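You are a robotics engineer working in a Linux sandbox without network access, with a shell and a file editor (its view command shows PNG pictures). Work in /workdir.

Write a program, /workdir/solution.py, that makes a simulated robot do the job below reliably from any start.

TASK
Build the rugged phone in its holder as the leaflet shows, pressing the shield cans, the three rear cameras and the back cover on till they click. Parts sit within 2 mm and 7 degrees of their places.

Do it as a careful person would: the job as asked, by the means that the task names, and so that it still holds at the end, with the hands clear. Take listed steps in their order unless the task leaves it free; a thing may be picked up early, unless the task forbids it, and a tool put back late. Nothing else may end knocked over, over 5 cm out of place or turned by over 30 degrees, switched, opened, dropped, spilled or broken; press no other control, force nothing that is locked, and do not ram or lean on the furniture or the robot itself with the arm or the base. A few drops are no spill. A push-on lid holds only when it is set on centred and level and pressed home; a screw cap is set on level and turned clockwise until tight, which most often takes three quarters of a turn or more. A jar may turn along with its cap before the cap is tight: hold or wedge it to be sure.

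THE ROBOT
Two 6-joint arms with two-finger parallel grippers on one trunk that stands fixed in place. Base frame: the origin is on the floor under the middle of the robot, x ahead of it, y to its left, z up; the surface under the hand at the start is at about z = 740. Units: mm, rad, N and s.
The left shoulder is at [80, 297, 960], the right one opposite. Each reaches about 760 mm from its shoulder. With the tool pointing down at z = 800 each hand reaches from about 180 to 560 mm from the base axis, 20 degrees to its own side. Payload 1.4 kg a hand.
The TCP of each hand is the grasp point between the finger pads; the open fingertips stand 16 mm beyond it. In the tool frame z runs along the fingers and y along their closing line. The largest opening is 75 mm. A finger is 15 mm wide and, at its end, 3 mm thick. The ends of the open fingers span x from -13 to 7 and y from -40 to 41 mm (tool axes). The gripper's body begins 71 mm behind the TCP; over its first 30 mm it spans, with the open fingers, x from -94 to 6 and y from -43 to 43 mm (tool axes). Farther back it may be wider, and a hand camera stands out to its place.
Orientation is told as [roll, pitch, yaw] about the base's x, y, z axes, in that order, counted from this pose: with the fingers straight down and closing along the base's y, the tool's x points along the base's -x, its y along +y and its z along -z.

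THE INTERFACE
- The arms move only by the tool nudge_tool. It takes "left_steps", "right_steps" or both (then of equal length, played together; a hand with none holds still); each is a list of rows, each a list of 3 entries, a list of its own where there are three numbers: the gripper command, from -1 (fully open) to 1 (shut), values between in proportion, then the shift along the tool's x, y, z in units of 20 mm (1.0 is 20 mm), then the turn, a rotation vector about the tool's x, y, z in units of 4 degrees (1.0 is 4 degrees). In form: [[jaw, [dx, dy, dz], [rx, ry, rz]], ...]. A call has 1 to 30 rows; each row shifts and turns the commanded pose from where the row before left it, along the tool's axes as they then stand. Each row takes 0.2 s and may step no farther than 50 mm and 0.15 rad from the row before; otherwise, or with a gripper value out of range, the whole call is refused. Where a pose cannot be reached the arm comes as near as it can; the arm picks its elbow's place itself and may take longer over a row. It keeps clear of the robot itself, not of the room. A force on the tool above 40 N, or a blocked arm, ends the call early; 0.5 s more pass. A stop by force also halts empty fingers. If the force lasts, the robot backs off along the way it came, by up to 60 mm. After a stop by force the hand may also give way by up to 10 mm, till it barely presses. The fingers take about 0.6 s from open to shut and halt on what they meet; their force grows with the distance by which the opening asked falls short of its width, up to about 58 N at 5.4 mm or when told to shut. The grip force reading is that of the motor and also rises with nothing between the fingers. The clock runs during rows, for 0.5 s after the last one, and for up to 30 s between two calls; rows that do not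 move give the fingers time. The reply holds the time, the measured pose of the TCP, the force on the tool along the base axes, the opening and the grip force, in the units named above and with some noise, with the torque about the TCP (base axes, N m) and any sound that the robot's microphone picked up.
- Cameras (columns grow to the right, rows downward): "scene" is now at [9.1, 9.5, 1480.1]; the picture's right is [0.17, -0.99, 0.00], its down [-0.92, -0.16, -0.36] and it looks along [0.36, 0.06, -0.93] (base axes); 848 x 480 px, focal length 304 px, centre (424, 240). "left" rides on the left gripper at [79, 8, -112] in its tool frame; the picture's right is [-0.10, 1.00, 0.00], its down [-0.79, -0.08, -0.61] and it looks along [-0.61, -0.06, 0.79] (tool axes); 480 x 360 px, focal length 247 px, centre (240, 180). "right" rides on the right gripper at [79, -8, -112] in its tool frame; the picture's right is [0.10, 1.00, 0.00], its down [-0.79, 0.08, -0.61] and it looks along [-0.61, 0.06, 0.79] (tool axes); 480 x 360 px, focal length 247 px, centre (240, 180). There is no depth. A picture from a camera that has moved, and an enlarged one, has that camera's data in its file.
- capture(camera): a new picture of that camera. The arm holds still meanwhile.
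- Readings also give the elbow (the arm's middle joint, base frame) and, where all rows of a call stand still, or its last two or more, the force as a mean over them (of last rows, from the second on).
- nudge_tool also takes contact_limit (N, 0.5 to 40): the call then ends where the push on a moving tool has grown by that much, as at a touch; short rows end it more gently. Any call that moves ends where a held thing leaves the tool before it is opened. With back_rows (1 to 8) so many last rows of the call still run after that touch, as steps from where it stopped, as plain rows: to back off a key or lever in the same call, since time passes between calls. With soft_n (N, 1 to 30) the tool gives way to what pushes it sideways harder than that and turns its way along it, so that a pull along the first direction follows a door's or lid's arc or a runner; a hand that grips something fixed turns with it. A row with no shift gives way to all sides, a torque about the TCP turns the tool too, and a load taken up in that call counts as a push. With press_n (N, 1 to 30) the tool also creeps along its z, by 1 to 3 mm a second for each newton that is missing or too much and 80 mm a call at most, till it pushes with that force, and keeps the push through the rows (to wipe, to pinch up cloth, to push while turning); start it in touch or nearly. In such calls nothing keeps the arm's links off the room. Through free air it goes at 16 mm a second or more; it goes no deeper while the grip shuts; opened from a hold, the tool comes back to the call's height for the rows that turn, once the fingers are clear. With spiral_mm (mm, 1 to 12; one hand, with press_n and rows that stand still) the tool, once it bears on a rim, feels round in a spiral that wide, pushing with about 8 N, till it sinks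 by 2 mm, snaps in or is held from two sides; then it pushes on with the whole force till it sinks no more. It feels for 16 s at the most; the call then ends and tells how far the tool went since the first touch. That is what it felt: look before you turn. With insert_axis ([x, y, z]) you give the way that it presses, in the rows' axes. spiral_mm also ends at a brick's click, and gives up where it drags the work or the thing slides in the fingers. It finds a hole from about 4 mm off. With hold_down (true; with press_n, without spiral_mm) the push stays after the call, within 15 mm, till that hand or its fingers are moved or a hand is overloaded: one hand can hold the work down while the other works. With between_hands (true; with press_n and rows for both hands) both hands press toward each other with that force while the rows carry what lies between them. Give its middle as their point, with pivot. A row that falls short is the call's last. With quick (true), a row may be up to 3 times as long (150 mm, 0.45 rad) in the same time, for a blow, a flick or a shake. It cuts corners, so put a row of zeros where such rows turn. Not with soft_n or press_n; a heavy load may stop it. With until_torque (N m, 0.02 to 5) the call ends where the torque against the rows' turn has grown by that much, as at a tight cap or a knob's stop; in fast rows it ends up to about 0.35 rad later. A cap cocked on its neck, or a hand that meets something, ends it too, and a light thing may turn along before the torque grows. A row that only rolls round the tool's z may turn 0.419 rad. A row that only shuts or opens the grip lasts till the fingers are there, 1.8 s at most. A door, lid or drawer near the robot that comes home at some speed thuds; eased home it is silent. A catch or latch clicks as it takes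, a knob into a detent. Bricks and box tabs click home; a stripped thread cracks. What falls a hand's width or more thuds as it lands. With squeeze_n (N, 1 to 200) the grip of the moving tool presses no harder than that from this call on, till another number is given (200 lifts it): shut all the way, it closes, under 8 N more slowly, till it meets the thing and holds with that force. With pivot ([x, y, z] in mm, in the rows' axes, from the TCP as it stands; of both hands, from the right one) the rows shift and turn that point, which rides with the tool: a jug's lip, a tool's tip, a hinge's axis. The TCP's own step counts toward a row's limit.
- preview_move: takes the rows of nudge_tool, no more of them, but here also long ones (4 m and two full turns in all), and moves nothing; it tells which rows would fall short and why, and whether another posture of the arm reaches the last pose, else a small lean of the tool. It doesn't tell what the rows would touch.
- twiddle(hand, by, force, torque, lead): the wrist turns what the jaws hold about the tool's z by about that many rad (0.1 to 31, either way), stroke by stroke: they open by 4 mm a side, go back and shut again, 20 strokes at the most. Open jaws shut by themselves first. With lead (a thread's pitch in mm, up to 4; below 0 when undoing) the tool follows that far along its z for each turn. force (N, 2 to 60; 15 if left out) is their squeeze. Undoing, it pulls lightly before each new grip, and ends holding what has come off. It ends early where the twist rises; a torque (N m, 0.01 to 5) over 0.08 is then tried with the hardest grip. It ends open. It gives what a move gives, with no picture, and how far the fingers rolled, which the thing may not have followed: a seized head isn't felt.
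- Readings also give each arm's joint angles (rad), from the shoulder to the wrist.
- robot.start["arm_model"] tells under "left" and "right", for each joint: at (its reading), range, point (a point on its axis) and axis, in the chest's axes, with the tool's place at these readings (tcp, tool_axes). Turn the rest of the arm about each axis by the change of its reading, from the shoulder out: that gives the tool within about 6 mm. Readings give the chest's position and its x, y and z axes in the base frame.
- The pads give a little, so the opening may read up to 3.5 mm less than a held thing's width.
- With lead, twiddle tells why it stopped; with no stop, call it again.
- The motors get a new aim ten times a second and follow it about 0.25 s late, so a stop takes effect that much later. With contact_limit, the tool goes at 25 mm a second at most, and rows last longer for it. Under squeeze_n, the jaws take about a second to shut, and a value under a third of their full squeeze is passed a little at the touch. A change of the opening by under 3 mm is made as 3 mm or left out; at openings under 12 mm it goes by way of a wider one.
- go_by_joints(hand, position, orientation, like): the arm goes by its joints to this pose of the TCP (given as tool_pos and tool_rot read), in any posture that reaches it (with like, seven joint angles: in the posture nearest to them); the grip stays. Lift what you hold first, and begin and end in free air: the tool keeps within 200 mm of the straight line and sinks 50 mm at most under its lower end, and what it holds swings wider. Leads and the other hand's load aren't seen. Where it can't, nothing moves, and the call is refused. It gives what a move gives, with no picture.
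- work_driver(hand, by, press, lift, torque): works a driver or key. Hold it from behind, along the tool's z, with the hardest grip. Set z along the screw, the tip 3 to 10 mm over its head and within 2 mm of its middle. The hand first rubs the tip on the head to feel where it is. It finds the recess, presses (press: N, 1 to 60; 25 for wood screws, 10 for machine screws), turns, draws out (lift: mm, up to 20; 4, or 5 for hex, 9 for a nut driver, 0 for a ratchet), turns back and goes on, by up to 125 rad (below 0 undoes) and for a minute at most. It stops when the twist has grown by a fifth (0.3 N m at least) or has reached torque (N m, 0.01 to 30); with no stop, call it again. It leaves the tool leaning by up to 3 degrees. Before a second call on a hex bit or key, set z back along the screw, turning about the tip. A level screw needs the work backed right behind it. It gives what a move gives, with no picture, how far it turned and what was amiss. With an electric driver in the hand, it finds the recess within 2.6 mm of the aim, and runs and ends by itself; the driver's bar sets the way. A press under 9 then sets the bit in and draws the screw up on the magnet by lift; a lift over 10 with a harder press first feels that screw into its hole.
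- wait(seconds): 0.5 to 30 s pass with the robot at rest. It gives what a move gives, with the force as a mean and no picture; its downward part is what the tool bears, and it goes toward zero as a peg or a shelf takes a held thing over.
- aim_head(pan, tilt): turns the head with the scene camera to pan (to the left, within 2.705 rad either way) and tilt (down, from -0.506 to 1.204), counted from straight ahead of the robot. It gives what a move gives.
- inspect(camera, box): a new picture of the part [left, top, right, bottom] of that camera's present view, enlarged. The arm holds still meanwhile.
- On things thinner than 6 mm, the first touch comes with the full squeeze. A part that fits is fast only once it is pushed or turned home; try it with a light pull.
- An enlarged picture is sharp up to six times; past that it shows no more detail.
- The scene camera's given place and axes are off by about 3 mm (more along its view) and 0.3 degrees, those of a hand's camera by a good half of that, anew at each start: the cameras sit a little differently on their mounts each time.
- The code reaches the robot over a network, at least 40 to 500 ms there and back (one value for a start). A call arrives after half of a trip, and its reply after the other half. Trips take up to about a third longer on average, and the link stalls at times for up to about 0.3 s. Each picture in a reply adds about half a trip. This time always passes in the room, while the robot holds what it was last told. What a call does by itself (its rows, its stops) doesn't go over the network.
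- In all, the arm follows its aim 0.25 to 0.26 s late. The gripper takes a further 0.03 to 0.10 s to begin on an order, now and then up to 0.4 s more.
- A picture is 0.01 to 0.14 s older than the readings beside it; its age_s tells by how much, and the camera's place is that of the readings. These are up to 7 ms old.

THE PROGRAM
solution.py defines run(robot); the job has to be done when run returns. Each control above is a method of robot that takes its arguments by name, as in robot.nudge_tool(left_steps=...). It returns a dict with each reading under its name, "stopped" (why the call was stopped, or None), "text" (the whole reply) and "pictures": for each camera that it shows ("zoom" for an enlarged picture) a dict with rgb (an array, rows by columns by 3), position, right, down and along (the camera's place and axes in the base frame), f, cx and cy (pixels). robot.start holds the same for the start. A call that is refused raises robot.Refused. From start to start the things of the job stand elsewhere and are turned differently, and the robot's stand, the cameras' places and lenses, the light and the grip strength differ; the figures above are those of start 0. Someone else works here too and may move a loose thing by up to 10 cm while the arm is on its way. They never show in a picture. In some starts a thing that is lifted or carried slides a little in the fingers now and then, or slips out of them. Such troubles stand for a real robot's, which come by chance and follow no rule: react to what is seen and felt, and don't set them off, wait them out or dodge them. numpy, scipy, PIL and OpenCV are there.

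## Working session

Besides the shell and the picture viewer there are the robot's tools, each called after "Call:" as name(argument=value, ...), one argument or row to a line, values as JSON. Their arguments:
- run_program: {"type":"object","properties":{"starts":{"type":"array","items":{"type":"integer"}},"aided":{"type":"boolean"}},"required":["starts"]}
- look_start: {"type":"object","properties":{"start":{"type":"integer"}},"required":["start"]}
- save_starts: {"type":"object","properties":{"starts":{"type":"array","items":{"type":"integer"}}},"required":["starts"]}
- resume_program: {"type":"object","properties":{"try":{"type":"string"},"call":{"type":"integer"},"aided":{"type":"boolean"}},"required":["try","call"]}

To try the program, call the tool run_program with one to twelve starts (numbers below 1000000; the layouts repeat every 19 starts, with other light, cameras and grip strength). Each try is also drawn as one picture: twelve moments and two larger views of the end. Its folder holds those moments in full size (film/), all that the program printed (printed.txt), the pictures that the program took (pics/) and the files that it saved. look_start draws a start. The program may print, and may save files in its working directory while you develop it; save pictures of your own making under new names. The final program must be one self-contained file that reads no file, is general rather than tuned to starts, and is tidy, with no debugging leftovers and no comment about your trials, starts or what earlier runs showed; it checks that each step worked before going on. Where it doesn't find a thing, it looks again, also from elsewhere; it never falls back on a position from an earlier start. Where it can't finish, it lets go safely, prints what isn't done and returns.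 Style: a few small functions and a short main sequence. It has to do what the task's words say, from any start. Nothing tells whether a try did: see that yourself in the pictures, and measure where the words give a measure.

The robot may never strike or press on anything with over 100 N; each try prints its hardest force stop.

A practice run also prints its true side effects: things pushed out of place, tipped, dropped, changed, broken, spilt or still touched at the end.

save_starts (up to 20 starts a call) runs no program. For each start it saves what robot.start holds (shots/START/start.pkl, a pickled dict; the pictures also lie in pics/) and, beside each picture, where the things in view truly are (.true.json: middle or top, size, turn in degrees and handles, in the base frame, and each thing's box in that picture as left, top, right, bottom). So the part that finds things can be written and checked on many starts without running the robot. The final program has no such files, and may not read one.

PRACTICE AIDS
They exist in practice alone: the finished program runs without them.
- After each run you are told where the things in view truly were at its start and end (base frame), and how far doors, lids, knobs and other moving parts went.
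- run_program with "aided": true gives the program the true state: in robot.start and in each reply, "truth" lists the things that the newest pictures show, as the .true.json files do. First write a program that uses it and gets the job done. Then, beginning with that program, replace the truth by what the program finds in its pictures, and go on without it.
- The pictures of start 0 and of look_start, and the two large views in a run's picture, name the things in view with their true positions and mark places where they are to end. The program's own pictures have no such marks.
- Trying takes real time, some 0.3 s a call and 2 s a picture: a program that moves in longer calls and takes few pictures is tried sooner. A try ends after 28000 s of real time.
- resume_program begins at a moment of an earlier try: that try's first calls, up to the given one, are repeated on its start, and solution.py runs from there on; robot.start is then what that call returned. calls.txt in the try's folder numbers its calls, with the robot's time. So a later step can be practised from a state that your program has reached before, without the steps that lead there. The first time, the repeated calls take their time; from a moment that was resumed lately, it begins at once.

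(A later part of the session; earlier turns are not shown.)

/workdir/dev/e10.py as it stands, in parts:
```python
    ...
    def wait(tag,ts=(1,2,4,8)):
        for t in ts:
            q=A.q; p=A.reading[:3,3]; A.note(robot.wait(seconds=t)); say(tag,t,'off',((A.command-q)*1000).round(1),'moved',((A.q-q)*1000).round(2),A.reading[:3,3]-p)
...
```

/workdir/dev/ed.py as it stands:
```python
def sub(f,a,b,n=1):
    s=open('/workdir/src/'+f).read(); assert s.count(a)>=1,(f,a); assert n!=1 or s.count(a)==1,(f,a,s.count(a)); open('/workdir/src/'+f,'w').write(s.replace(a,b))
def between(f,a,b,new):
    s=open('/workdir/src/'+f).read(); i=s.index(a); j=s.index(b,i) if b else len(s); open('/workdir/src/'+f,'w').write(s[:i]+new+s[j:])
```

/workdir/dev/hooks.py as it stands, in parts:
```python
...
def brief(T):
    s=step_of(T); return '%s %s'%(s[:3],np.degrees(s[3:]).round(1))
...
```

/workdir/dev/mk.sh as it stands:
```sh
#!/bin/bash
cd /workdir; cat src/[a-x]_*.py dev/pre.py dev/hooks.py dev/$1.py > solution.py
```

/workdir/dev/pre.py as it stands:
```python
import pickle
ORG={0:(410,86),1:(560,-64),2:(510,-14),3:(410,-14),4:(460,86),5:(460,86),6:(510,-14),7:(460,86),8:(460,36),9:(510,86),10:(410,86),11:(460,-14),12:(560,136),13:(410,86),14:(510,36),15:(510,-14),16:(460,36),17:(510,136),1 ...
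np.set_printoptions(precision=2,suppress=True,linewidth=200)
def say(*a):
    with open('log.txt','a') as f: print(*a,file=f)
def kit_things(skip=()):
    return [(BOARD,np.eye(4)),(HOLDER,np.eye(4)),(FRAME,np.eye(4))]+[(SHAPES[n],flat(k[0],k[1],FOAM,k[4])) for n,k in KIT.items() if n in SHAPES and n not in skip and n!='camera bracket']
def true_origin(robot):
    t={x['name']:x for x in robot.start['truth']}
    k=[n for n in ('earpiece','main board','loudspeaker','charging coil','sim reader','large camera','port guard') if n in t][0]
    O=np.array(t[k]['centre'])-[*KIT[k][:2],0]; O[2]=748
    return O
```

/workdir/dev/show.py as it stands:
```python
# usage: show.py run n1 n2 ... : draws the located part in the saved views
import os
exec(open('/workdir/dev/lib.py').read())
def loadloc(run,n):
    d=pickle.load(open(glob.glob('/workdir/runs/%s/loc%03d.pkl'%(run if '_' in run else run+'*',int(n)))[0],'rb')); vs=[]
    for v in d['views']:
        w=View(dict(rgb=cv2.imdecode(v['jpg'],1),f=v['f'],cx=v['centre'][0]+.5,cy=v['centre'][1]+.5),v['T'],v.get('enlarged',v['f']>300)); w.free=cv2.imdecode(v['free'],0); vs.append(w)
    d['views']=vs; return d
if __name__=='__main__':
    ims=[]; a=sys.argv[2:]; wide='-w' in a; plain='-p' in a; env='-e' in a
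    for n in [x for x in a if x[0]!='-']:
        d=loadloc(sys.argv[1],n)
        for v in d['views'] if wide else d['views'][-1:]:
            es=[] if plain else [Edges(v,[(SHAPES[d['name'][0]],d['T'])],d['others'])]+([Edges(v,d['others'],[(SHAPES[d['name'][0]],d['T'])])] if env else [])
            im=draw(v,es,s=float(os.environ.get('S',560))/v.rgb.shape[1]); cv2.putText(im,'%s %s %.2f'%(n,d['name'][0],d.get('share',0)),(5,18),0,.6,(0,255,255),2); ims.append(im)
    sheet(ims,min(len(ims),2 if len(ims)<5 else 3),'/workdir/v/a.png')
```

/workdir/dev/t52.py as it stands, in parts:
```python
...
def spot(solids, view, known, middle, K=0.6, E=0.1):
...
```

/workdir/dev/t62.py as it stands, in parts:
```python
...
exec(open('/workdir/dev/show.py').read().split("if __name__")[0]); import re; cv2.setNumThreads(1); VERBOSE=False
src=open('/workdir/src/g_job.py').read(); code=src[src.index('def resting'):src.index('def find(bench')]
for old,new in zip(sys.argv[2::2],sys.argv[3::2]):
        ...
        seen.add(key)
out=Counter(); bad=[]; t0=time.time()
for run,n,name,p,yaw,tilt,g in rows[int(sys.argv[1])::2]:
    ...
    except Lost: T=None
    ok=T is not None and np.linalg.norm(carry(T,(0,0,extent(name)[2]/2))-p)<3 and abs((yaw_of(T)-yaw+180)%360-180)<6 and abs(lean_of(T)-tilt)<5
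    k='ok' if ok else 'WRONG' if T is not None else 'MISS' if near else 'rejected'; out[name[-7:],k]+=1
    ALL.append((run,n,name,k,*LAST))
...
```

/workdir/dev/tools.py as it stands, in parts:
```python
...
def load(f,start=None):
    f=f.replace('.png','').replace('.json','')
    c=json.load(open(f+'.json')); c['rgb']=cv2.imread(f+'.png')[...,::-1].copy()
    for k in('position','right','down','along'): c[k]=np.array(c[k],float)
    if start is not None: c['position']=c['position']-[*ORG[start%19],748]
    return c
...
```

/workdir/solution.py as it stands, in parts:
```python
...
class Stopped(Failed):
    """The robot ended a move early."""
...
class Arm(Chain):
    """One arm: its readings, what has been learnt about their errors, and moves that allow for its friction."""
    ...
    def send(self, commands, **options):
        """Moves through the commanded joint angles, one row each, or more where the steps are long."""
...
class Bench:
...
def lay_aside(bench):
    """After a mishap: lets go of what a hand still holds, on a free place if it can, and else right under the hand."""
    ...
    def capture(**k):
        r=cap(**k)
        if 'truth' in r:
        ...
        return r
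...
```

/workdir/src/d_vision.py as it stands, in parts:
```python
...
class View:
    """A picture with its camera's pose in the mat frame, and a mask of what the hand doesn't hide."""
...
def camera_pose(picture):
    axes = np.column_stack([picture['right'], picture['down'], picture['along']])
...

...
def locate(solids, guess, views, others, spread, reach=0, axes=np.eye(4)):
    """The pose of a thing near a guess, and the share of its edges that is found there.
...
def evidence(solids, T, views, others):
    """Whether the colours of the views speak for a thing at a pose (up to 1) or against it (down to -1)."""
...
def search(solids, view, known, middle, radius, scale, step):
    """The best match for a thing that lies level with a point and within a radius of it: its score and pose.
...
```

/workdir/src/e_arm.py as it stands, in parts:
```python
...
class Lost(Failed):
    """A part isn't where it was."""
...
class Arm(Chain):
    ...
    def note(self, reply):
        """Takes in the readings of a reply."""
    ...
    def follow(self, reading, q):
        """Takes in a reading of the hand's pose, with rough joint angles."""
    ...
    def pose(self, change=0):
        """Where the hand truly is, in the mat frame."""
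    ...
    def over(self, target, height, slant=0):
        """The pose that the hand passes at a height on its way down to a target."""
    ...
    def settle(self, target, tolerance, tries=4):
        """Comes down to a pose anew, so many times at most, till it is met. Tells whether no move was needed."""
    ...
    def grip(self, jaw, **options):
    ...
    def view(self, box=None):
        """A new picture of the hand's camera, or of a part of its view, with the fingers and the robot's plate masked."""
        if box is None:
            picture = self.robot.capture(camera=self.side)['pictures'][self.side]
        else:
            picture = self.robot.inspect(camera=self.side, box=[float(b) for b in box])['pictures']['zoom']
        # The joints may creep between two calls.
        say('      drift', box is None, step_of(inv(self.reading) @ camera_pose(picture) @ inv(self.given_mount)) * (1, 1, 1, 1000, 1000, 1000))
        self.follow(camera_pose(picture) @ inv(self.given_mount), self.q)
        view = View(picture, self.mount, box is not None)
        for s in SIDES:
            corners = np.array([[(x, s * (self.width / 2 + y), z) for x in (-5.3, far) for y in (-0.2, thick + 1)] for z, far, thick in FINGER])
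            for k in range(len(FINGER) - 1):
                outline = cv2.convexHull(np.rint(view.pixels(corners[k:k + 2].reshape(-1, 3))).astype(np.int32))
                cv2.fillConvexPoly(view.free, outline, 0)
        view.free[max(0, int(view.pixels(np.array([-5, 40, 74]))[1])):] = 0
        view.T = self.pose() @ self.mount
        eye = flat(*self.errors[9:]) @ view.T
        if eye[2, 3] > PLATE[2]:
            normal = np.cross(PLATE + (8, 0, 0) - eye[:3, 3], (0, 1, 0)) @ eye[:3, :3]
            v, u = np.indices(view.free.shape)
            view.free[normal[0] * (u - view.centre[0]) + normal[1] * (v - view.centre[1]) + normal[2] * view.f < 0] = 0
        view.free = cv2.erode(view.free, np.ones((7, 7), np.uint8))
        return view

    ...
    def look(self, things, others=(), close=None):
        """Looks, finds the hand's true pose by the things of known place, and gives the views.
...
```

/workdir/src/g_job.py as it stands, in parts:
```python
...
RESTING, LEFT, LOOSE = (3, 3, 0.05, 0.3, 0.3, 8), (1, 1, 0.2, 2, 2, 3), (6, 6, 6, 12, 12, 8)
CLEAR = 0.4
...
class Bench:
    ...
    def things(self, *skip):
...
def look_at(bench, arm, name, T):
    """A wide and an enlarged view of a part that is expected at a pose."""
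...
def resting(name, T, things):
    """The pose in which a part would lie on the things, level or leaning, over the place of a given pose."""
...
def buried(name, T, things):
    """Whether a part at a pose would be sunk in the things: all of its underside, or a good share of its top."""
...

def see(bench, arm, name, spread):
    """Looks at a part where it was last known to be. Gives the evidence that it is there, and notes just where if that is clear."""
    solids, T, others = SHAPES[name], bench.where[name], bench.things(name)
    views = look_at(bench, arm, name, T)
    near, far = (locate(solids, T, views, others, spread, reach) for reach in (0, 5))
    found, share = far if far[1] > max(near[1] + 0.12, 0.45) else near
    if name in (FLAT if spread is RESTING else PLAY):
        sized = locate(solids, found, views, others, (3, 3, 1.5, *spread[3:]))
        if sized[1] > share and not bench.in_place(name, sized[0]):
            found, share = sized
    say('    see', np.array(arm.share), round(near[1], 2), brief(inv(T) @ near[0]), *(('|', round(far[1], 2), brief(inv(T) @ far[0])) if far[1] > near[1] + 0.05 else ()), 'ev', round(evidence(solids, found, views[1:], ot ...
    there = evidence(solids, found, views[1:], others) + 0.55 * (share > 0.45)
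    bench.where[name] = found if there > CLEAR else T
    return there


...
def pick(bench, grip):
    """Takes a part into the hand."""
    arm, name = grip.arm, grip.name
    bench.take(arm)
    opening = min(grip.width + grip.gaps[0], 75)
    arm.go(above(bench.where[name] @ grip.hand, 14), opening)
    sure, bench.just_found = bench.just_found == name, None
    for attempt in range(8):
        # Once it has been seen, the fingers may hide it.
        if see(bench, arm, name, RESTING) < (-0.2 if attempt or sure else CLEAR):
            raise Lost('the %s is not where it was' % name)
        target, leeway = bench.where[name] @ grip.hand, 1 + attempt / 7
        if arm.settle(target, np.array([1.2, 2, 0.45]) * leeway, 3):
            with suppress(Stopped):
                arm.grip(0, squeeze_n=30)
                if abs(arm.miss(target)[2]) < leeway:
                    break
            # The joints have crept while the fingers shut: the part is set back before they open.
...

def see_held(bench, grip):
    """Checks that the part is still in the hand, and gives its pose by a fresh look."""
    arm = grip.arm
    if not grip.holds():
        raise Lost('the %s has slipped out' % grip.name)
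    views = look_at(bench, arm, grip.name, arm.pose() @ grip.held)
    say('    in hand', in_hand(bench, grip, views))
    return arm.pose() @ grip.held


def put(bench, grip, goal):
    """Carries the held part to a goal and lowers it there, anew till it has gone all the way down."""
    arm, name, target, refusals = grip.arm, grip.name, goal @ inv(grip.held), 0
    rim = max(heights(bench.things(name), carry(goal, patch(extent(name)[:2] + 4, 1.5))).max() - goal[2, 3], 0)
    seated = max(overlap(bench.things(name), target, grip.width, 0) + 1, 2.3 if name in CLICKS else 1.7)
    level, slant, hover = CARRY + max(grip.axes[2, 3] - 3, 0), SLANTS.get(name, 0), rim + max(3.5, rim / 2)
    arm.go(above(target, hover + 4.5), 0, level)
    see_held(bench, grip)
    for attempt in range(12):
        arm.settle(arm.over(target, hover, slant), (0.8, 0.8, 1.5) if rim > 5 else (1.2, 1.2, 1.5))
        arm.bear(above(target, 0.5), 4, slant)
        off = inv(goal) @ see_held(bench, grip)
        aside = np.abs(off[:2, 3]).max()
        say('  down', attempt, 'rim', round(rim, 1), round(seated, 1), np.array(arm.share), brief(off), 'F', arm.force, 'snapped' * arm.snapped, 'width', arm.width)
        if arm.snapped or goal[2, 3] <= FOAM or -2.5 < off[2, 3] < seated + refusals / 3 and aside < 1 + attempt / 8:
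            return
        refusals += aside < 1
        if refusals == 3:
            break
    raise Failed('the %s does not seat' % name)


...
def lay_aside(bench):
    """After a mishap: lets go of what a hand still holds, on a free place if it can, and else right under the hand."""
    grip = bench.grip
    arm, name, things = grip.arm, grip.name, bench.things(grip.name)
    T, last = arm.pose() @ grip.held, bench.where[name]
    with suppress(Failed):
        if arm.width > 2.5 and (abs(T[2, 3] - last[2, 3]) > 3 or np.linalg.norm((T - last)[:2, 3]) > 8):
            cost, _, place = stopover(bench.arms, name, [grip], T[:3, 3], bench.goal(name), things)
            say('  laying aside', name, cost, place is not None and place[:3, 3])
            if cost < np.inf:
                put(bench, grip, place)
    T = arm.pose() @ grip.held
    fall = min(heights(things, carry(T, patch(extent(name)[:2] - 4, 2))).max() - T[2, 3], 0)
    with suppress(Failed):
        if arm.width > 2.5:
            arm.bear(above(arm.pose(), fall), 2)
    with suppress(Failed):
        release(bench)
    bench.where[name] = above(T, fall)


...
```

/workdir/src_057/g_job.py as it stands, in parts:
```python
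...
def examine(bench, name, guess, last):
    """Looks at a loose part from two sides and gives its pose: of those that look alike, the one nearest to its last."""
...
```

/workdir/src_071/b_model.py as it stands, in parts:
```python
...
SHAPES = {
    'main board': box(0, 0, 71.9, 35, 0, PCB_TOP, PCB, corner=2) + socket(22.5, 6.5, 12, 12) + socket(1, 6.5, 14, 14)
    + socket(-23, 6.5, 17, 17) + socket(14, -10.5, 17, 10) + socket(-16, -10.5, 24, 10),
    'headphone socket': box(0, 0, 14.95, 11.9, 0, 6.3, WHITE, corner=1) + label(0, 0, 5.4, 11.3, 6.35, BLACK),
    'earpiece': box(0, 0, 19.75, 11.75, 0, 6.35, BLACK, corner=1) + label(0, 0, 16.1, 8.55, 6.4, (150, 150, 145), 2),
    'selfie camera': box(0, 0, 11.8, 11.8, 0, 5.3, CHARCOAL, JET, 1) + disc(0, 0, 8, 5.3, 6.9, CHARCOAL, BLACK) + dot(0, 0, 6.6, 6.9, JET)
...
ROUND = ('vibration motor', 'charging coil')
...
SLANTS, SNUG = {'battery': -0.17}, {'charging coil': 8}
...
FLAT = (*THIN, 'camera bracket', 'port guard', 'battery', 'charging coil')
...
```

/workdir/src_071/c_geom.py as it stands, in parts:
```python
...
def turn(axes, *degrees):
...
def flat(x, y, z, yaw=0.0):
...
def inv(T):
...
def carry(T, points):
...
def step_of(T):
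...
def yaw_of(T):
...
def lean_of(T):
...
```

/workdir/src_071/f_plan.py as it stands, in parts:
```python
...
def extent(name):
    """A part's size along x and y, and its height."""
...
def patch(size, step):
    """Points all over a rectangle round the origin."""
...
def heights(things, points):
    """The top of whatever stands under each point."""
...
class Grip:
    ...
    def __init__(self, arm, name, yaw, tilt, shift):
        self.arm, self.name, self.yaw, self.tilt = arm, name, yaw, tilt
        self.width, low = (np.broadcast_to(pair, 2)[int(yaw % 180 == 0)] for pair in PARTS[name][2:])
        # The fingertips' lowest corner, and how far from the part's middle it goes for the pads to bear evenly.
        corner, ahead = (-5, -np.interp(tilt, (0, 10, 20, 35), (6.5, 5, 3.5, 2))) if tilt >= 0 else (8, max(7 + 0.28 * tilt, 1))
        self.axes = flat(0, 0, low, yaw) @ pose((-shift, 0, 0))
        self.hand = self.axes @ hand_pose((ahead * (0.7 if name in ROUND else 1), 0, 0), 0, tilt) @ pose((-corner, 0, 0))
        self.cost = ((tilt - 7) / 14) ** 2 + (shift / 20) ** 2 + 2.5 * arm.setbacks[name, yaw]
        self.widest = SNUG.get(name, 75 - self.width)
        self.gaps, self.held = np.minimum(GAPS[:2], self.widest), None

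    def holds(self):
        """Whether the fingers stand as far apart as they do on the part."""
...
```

```bash
cd /workdir; export OMP_NUM_THREADS=1 OPENBLAS_NUM_THREADS=1; python3 - <<'E'
exec(open('/workdir/dev/ed.py').read())
between('e_arm.py','''        # The joints may creep between two calls.''','''        view = View(picture, self.mount, box''','''        # The joints may have crept since the last call.
        reading = camera_pose(picture) @ inv(self.given_mount)
        say('      drift', box is None, step_of(inv(self.reading) @ reading) * (1, 1, 1, 1000, 1000, 1000))
        if np.linalg.norm((reading - self.reading)[:3, 3]) > 0.3:
            self.follow(reading, self.q)
''')
sub('g_job.py','''def see(bench, arm, name, spread):''','''def spot(solids, T, views, others, spread, axes=np.eye(4)):
    """A thing's pose and the share of its edges found: next to a guess, or some mm off if that matches clearly better."""
    near, far = (locate(solids, T, views, others, spread, reach, axes) for reach in (0, 5))
    return far if far[1] > max(near[1] + 0.12, 0.45) else near


def see(bench, arm, name, spread):''')
sub('g_job.py','''    near, far = (locate(solids, T, views, others, spread, reach) for reach in (0, 5))
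    found, share = far if far[1] > max(near[1] + 0.12, 0.45) else near
''','''    found, share = spot(solids, T, views, others, spread)
''')
between('g_job.py',"    say('    see', ","    there = ","""    say('    see', np.array(arm.share), round(share, 2), brief(inv(T) @ found), 'ev', round(evidence(solids, found, views[1:], others), 2))
""")
between('g_job.py','def see_held','def put','''def see_held(bench, grip):
    """Checks that the part is still in the hand, notes if it has slid or turned there, and gives its pose by a fresh look."""
    arm, name = grip.arm, grip.name
    if not grip.holds():
        raise Lost('the %s has slipped out' % name)
    views = look_at(bench, arm, name, arm.pose() @ grip.held)
    T, spread = arm.pose() @ grip.held, (2, 0.1, 1 if name in FLAT else 0.1, 0.3, 2, 3 if name in ROUND else 0.3)
    found, share = spot(SHAPES[name], T, views, bench.things(name), spread, grip.axes)
    corners = patch(extent(name), 100)
    slid = share > 0.55 and np.abs(carry(inv(T) @ found, corners) - corners)[:, :2].max() > 0.8
    say('    in hand', round(share, 2), brief(inv(T @ grip.axes) @ found @ grip.axes), 'SLID' * int(slid))
    if slid:
        grip.held = inv(arm.pose()) @ found
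    return arm.pose() @ grip.held


''')
sub('g_job.py','''    for attempt in range(12):
        arm.settle(arm.over(target, hover, slant)''','''    for attempt in range(12):
        target = goal @ inv(grip.held)
        arm.settle(arm.over(target, hover, slant)''')
sub('g_job.py','''        # Once it has been seen, the fingers may hide it.
        if see(bench, arm, name, RESTING) < (-0.2 if attempt or sure else CLEAR):''','''        # Once it has been seen, the fingers may hide a small part.
        if see(bench, arm, name, RESTING) < (-0.2 if (attempt or sure) and name not in FLAT else CLEAR):''')
sub('g_job.py','''    T, last = arm.pose() @ grip.held, bench.where[name]
    with suppress(Failed):
''','''    arm.note(bench.robot.wait(seconds=2))
    T, last = arm.pose() @ grip.held, bench.where[name]
    with suppress(Failed):
''')
sub('f_plan.py','''        self.widest = SNUG.get(name, 75 - self.width)
''','''        self.widest = SNUG.get(name, 75 - self.width)
        # A finger that comes down on the end of a light part tips it.
        self.cost += 6 * (self.widest < 3.5)
''')
sub('f_plan.py','''        self.cost += 6 * (self.widest < 3.5)
''','''        self.cost += 6 * (self.widest < 3.5)
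''')
E
python3 - <<'E'
import glob,re,numpy as np,collections
# how often would a wide part have counted as unclear during picks
c=collections.Counter()
for r in glob.glob('/workdir/runs/07[01]_start1*'):
    name=None; picking=False
    for l in open(r+'/log.txt'):
        m=re.match(r'([a-z ]+) (left|right) (\d+) (-?\d+) cost',l)
        if m: name=m[1]; picking=True
        if 'gripped' in l or 'FAILED' in l: picking=False
        m=re.search(r'see \[.*?\] (\d\.\d+) .*ev (-?\d\.\d+)',l)
        if m and picking and name in ('main board','charge port board','camera bracket','port guard','battery','charging coil'):
            f=re.search(r'\| (\d\.\d+)',l); sh=max(float(m[1]),float(f[1]) if f else 0)
            c[name]+=1
            if float(m[2])+0.55*(sh>0.45)<0.4: print(r[-12:],name,l.strip()[:110])
print(c)
E
```

```text
071_start145 charge port board [135][136]    see [0.81 0.78] 0.17 [ 0.01  0.06 -0.  ] [-0.   0.1 -0.1] | 0.43 [-0.02  1.62  0.  ] [0.  0.  1.
071_start136 camera bracket [68][69]    see [0.98 0.98] 0.2 [-1.09  0.8  -0.  ] [-0.  -0.  -1.6] ev 0.32
070_start127 camera bracket [54][55]    see [1. 1.] 0.01 [-0.75  0.13  0.  ] [-0.   0.  -0.1] ev -0.83
Counter({'camera bracket': 82, 'charging coil': 80, 'battery': 61, 'port guard': 58, 'charge port board': 55, 'main board': 53})
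```

```bash
cd /workdir; export OMP_NUM_THREADS=1 OPENBLAS_NUM_THREADS=1; python3 - <<'E'
import pickle,numpy as np
A=pickle.load(open('/tmp/id0.pkl','rb'))+pickle.load(open('/tmp/id1.pkl','rb'))
print(len(A))
ok=np.array([a[4:6] for a in A if a[3]=='ok'],float); print('ok',len(ok),np.sort(ok.sum(1))[:12].round(2),np.sort(ok[:,0])[:12].round(2))
neg=sorted([(round(a[4]+a[5],2),round(a[4],2),int(a[6]),round(a[7]),a[0][1:].replace('_start','/'),a[1],a[2][-6:]) for a in A if a[3]=='rejected'],reverse=True)
for x in neg[:16]: print(*x,end=' | ')
keep={(a[0],a[1]) for a in A if a[3].isupper() or a[3]=='ok' and a[4]+a[5]<1.25 or a[3]=='rejected' and a[4]+a[5]>0.52 and not a[6]}
print(len(keep)); pickle.dump(keep,open('dev/hard.pkl','wb'))
E
python3 - <<'E'
s=open('/workdir/dev/t62.py').read()
s=s.replace("out=Counter();","if os.environ.get('HARD'): keep=pickle.load(open('/workdir/dev/hard.pkl','rb')); rows=[r for r in rows if r[:2] in keep or r[0][:3]>'071']\nout=Counter();").replace("out[name[-7:],k]+=1","out[k]+=1").replace("<3 and abs((yaw_of(T)-yaw+180)%360-180)<6","<3.5 and abs((yaw_of(T)-yaw+180)%(180 if name in ('charging coil','sim reader','battery') else 360)-(0 if name in ('charging coil','sim reader','battery') else 180)-(180 if name in ('charging coil','sim reader','battery') and (yaw_of(T)-yaw)%180>90 else 0))<6")
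open('/workdir/dev/t62.py','w').write(s)
E
cat > dev/id.sh <<'E'
cd /workdir; export OMP_NUM_THREADS=1 OPENBLAS_NUM_THREADS=1
(python3 dev/t62.py 0 "$@" > /tmp/a0.txt 2>&1 &  python3 dev/t62.py 1 "$@" > /tmp/a1.txt 2>&1; wait); cat /tmp/a0.txt /tmp/a1.txt | cut -c1-200
E
chmod +x dev/id.sh
```

```text
234
ok 127 [0.77 0.83 0.83 0.84 0.84 0.85 0.86 0.87 0.88 0.88 0.9  0.9 ] [0.54 0.6  0.61 0.63 0.64 0.64 0.64 0.65 0.67 0.69 0.69 0.7 ]
0.9 0.21 0 366 58/1 15 racket | 0.82 0.18 0 260 59/78 14 racket | 0.8 0.18 0 261 59/78 20 racket | 0.68 0.33 0 243 57/4 121  board | 0.66 0.33 0 173 57/17 75  board | 0.65 0.24 0 9 57/17 128  guard | 0.64 0.21 0 287 56/74 133  board | 0.63 0.22 0 272 57/17 99  board | 0.62 0.18 0 304 57/17 105  board | 0.6 0.49 0 44 57/17 122  guard | 0.6 0.11 0 304 59/81 14 racket | 0.59 0.28 0 307 57/8 171  guard | 0.56 0.22 0 523 56/74 140  board | 0.55 0.22 0 218 56/74 109  board | 0.55 0.18 0 202 56/74 121  board | 0.53 0.24 0 15 57/17 164  guard | 70
```

```bash
cd /workdir; python3 - <<'E'
exec(open('/workdir/dev/ed.py').read())
between('g_job.py','def identify','''    ground = heights(others, carry(T, patch''','''def examine(name, starts, views, others, spread, reach=0):
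    """The pose of a part that the views speak for most, fitted from each of the starts, with its score."""
    found = [locate(SHAPES[name], T, views[1::2] if reach else views, others, spread, reach) for T in starts]
    return [(share + evidence(SHAPES[name], T, views[1::2], others) - buried(name, T, others), T) for T, share in found]


def identify(name, guess, last, goal, views, others):
    """The pose of a loose part near a guess, by wide and enlarged views in turn: of those that look alike, the one nearest to its last."""
    solids, close, chance = SHAPES[name], views[1::2], np.random.default_rng(0)
    starts = [guess @ pose(rotation=turn('xy', *lean)) for lean in ((0, 0), (20, 0), (-20, 0), (0, 9), (0, -9))]
    starts += [resting(name, guess @ flat(0, 0, 0, yaw), others) for yaw in (0, -20, 20)]
    starts += [T @ flat(0, 0, 0, 180) for T in starts]
    found = examine(name, [T for T in (guess, goal) if np.linalg.norm((T - guess)[:2, 3]) < 20], views, others, LEFT)
    for _ in range(4):
        rough = sorted(examine(name, starts, views, others, LOOSE, 15), key=lambda match: -match[0])
        found += examine(name, [T for _, T in rough[:4]], views, others, LOOSE)
        score, T = max(found, key=lambda match: match[0])
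        if not 0.5 < score < 1.25:
            break
        starts = [resting(name, near @ flat(*chance.normal(0, 3, 4)), others) @ pose(rotation=turn('xy', *chance.normal(0, (6, 3))))
                  for near in (guess, T, rough[0][1]) * 5]
    found = [locate(solids, T @ flat(0, 0, 0, yaw), views, others, LOOSE) for yaw in range(0, 360, 90)]
    T, share = max(found, key=lambda match: match[1] - abs(yaw_of(inv(last) @ match[0])) / 3000)
    say('   examined', name, np.array([t[1] for t in found]), T[:3, 3], round(yaw_of(T), 1), 'lean', round(lean_of(T), 1), 'evidence', round(evidence(solids, T, close, others), 2), 'buried' * int(buried(name, T, others)))
    needed = 0.5 if np.linalg.norm((T - last)[:2, 3]) < 5 else 0.8
    if evidence(solids, T, close, others) < max(0, needed - share) or share < 0.2 + needed / 4 or buried(name, T, others):
        raise Lost('this is not the ' + name)
''')
E
HARD=1 dev/id.sh
```

```text
{'ok': 22, 'rejected': 8, 'WRONG': 4, 'MISS': 1} 13.1 s each
[0.55 0.58 0.   8.5 ]WRONG 57/17:122 t guard t123 g[-2. 22. 34.] [-8.  5. -3.] -180 55
[0.56 0.62 0.   5.5 ]WRONG 57/17:134 t guard t123 g[-0.  5. -7.] [ 5.  5. -2.] 0 55
[0.56 0.53 0.   6.31]WRONG 57/17:164 t guard t123 g[ 4.  1. -7.] [ 6.  5. -3.] 0 55
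[0.64 0.13 0.   0.73]MISS 58/8:64 t board t0 g[ 0. -0. -3.] 
[0.68 0.74 0.   3.02]WRONG 71/139:88 speaker t0 g[ 0.  0. -4.] [ 1.  2. -6.] 0 7
{'rejected': 7, 'WRONG': 5, 'ok': 23} 12.1 s each
[ 0.5   0.57  0.   12.75]WRONG 57/17:128 t guard t123 g[ 0.  6. -7.] [ 0.  9. 10.] -356 57
[0.55 0.53 0.   6.24]WRONG 57/17:152 t guard t123 g[ 5.  1. -7.] [ 6.  5. -3.] 0 55
[0.77 0.44 0.   0.96]WRONG 57/6:186 t guard t18 g[-0.  1. -1.] [-0.  0. -3.] 0 9
[0.54 0.54 0.   0.55]WRONG 59/81:21 bracket t0 g[-1. -0. -3.] [ 1.  0. -3.] 0 5
[0.79 0.18 0.   1.4 ]WRONG 68/116:104 t board t0 g[-0.  0. -2.] [-0.  0. -3.] 0 5
```

```bash
cd /workdir; sed -i 's/< 5 else 0.8$/< 5 else 0.75/' src/g_job.py; grep -ln 'left the tool' dev/*.py; cat $(grep -ln 'left the tool' dev/*.py | head -3); cat dev/none.py; cat dev/ev.sh
```

```text
dev/drop.py
# practice only: lets go of parts in mid-carry, to exercise the recovery
WHICH=['main board','charge port board']
TIMES=2
rng=np.random.default_rng(); DROPS=Counter(); NOW=[None]
_come_down=Arm.come_down
def come_down(self,target,height=20,before=None):
    name=NOW[0]
    if name and before is not None:
        NOW[0]=None; DROPS[name]+=1
        k=int(rng.uniform(0.15,1.0)*len(before))+1
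        self.send(before[:k]); say('DROPPING',name,self.pose()[:3,3],round(k/len(before),2))
        self.grip(75); self.grip(0)
        self.robot.capture(camera='scene')
        raise Stopped('the held thing left the tool')
    _come_down(self,target,height,before)
Arm.come_down=come_down
_put=put
def put(bench,grip,goal):
    NOW[0]=grip.name if DROPS[grip.name]<TIMES else None
    _put(bench,grip,goal)
def _run(robot):
    bench=Bench(robot)
    find_mat(bench)
    bracket = bench.where.pop('camera bracket')
    for arm in bench.arms: take_bearings(bench, arm)
    find(bench, 'back cover', pose(2 * MAT_MIDDLE)); find(bench, 'camera bracket', bracket)
    for arm in bench.arms[::-1]: calibrate(bench, arm)
    for name in WHICH:
        try: fit_part(bench,name); say('DONE',name,round(time.time()-T0))
        except Failed as why:
            say('GAVE UP',why)
            if bench.grip: lay_aside(bench)
    for arm in bench.arms: arm.park()
#!/bin/bash
# only the notable events of runs
for r in "$@"; do echo "== $r"; sed 's/np.float64//g; s/\(\[[0-9]*\]\)*\(\[[0-9]*\]\)/\2/' /workdir/runs/$r/log.txt | grep -E "FAILED|GAVE|NO BEAR|not found|STOP|down [2-9]|clearing|laying|press.* (29|36) |Trace" | cut -c1-${W:-130} | uniq -c | sed 's/^ *1 //' | head -${N:-25}; done
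```

```bash
cd /workdir; cat > dev/drop2.py <<'E'
# practice only: lets go of parts in mid-carry, to exercise the recovery
rng=np.random.default_rng(); DROPS=Counter(); NOW=[None]; SHARE=0.45
_come_down=Arm.come_down
def come_down(self,target,height=20,before=None):
    name=NOW[0]
    if name and before is not None:
        NOW[0]=None
        k=int(rng.uniform(0.05,1.0)*len(before))+1
        self.send(before[:k]); say('DROPPING',name,self.pose()[:3,3],round(k/len(before),2))
        self.grip(min(self.width+7,75)); self.grip(0)
        self.robot.capture(camera='scene')
        raise Stopped('the held thing left the tool')
    _come_down(self,target,height,before)
Arm.come_down=come_down
_put=put
def put(bench,grip,goal):
    DROPS[grip.name]+=1
    NOW[0]=grip.name if DROPS[grip.name]==1 and rng.random()<SHARE else None
    _put(bench,grip,goal)
_fit=fit_part
def fit_part(bench,name):
    try: _fit(bench,name)
    except Failed as why:
        say('GAVE UP',why)
        if bench.grip: lay_aside(bench)
        if name=='main board': raise
E
dev/mk.sh drop2; python3 -m pyflakes solution.py 2>/dev/null | head; python3 -c "import ast;ast.parse(open('/workdir/solution.py').read())"
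```

```text
(no output)
```

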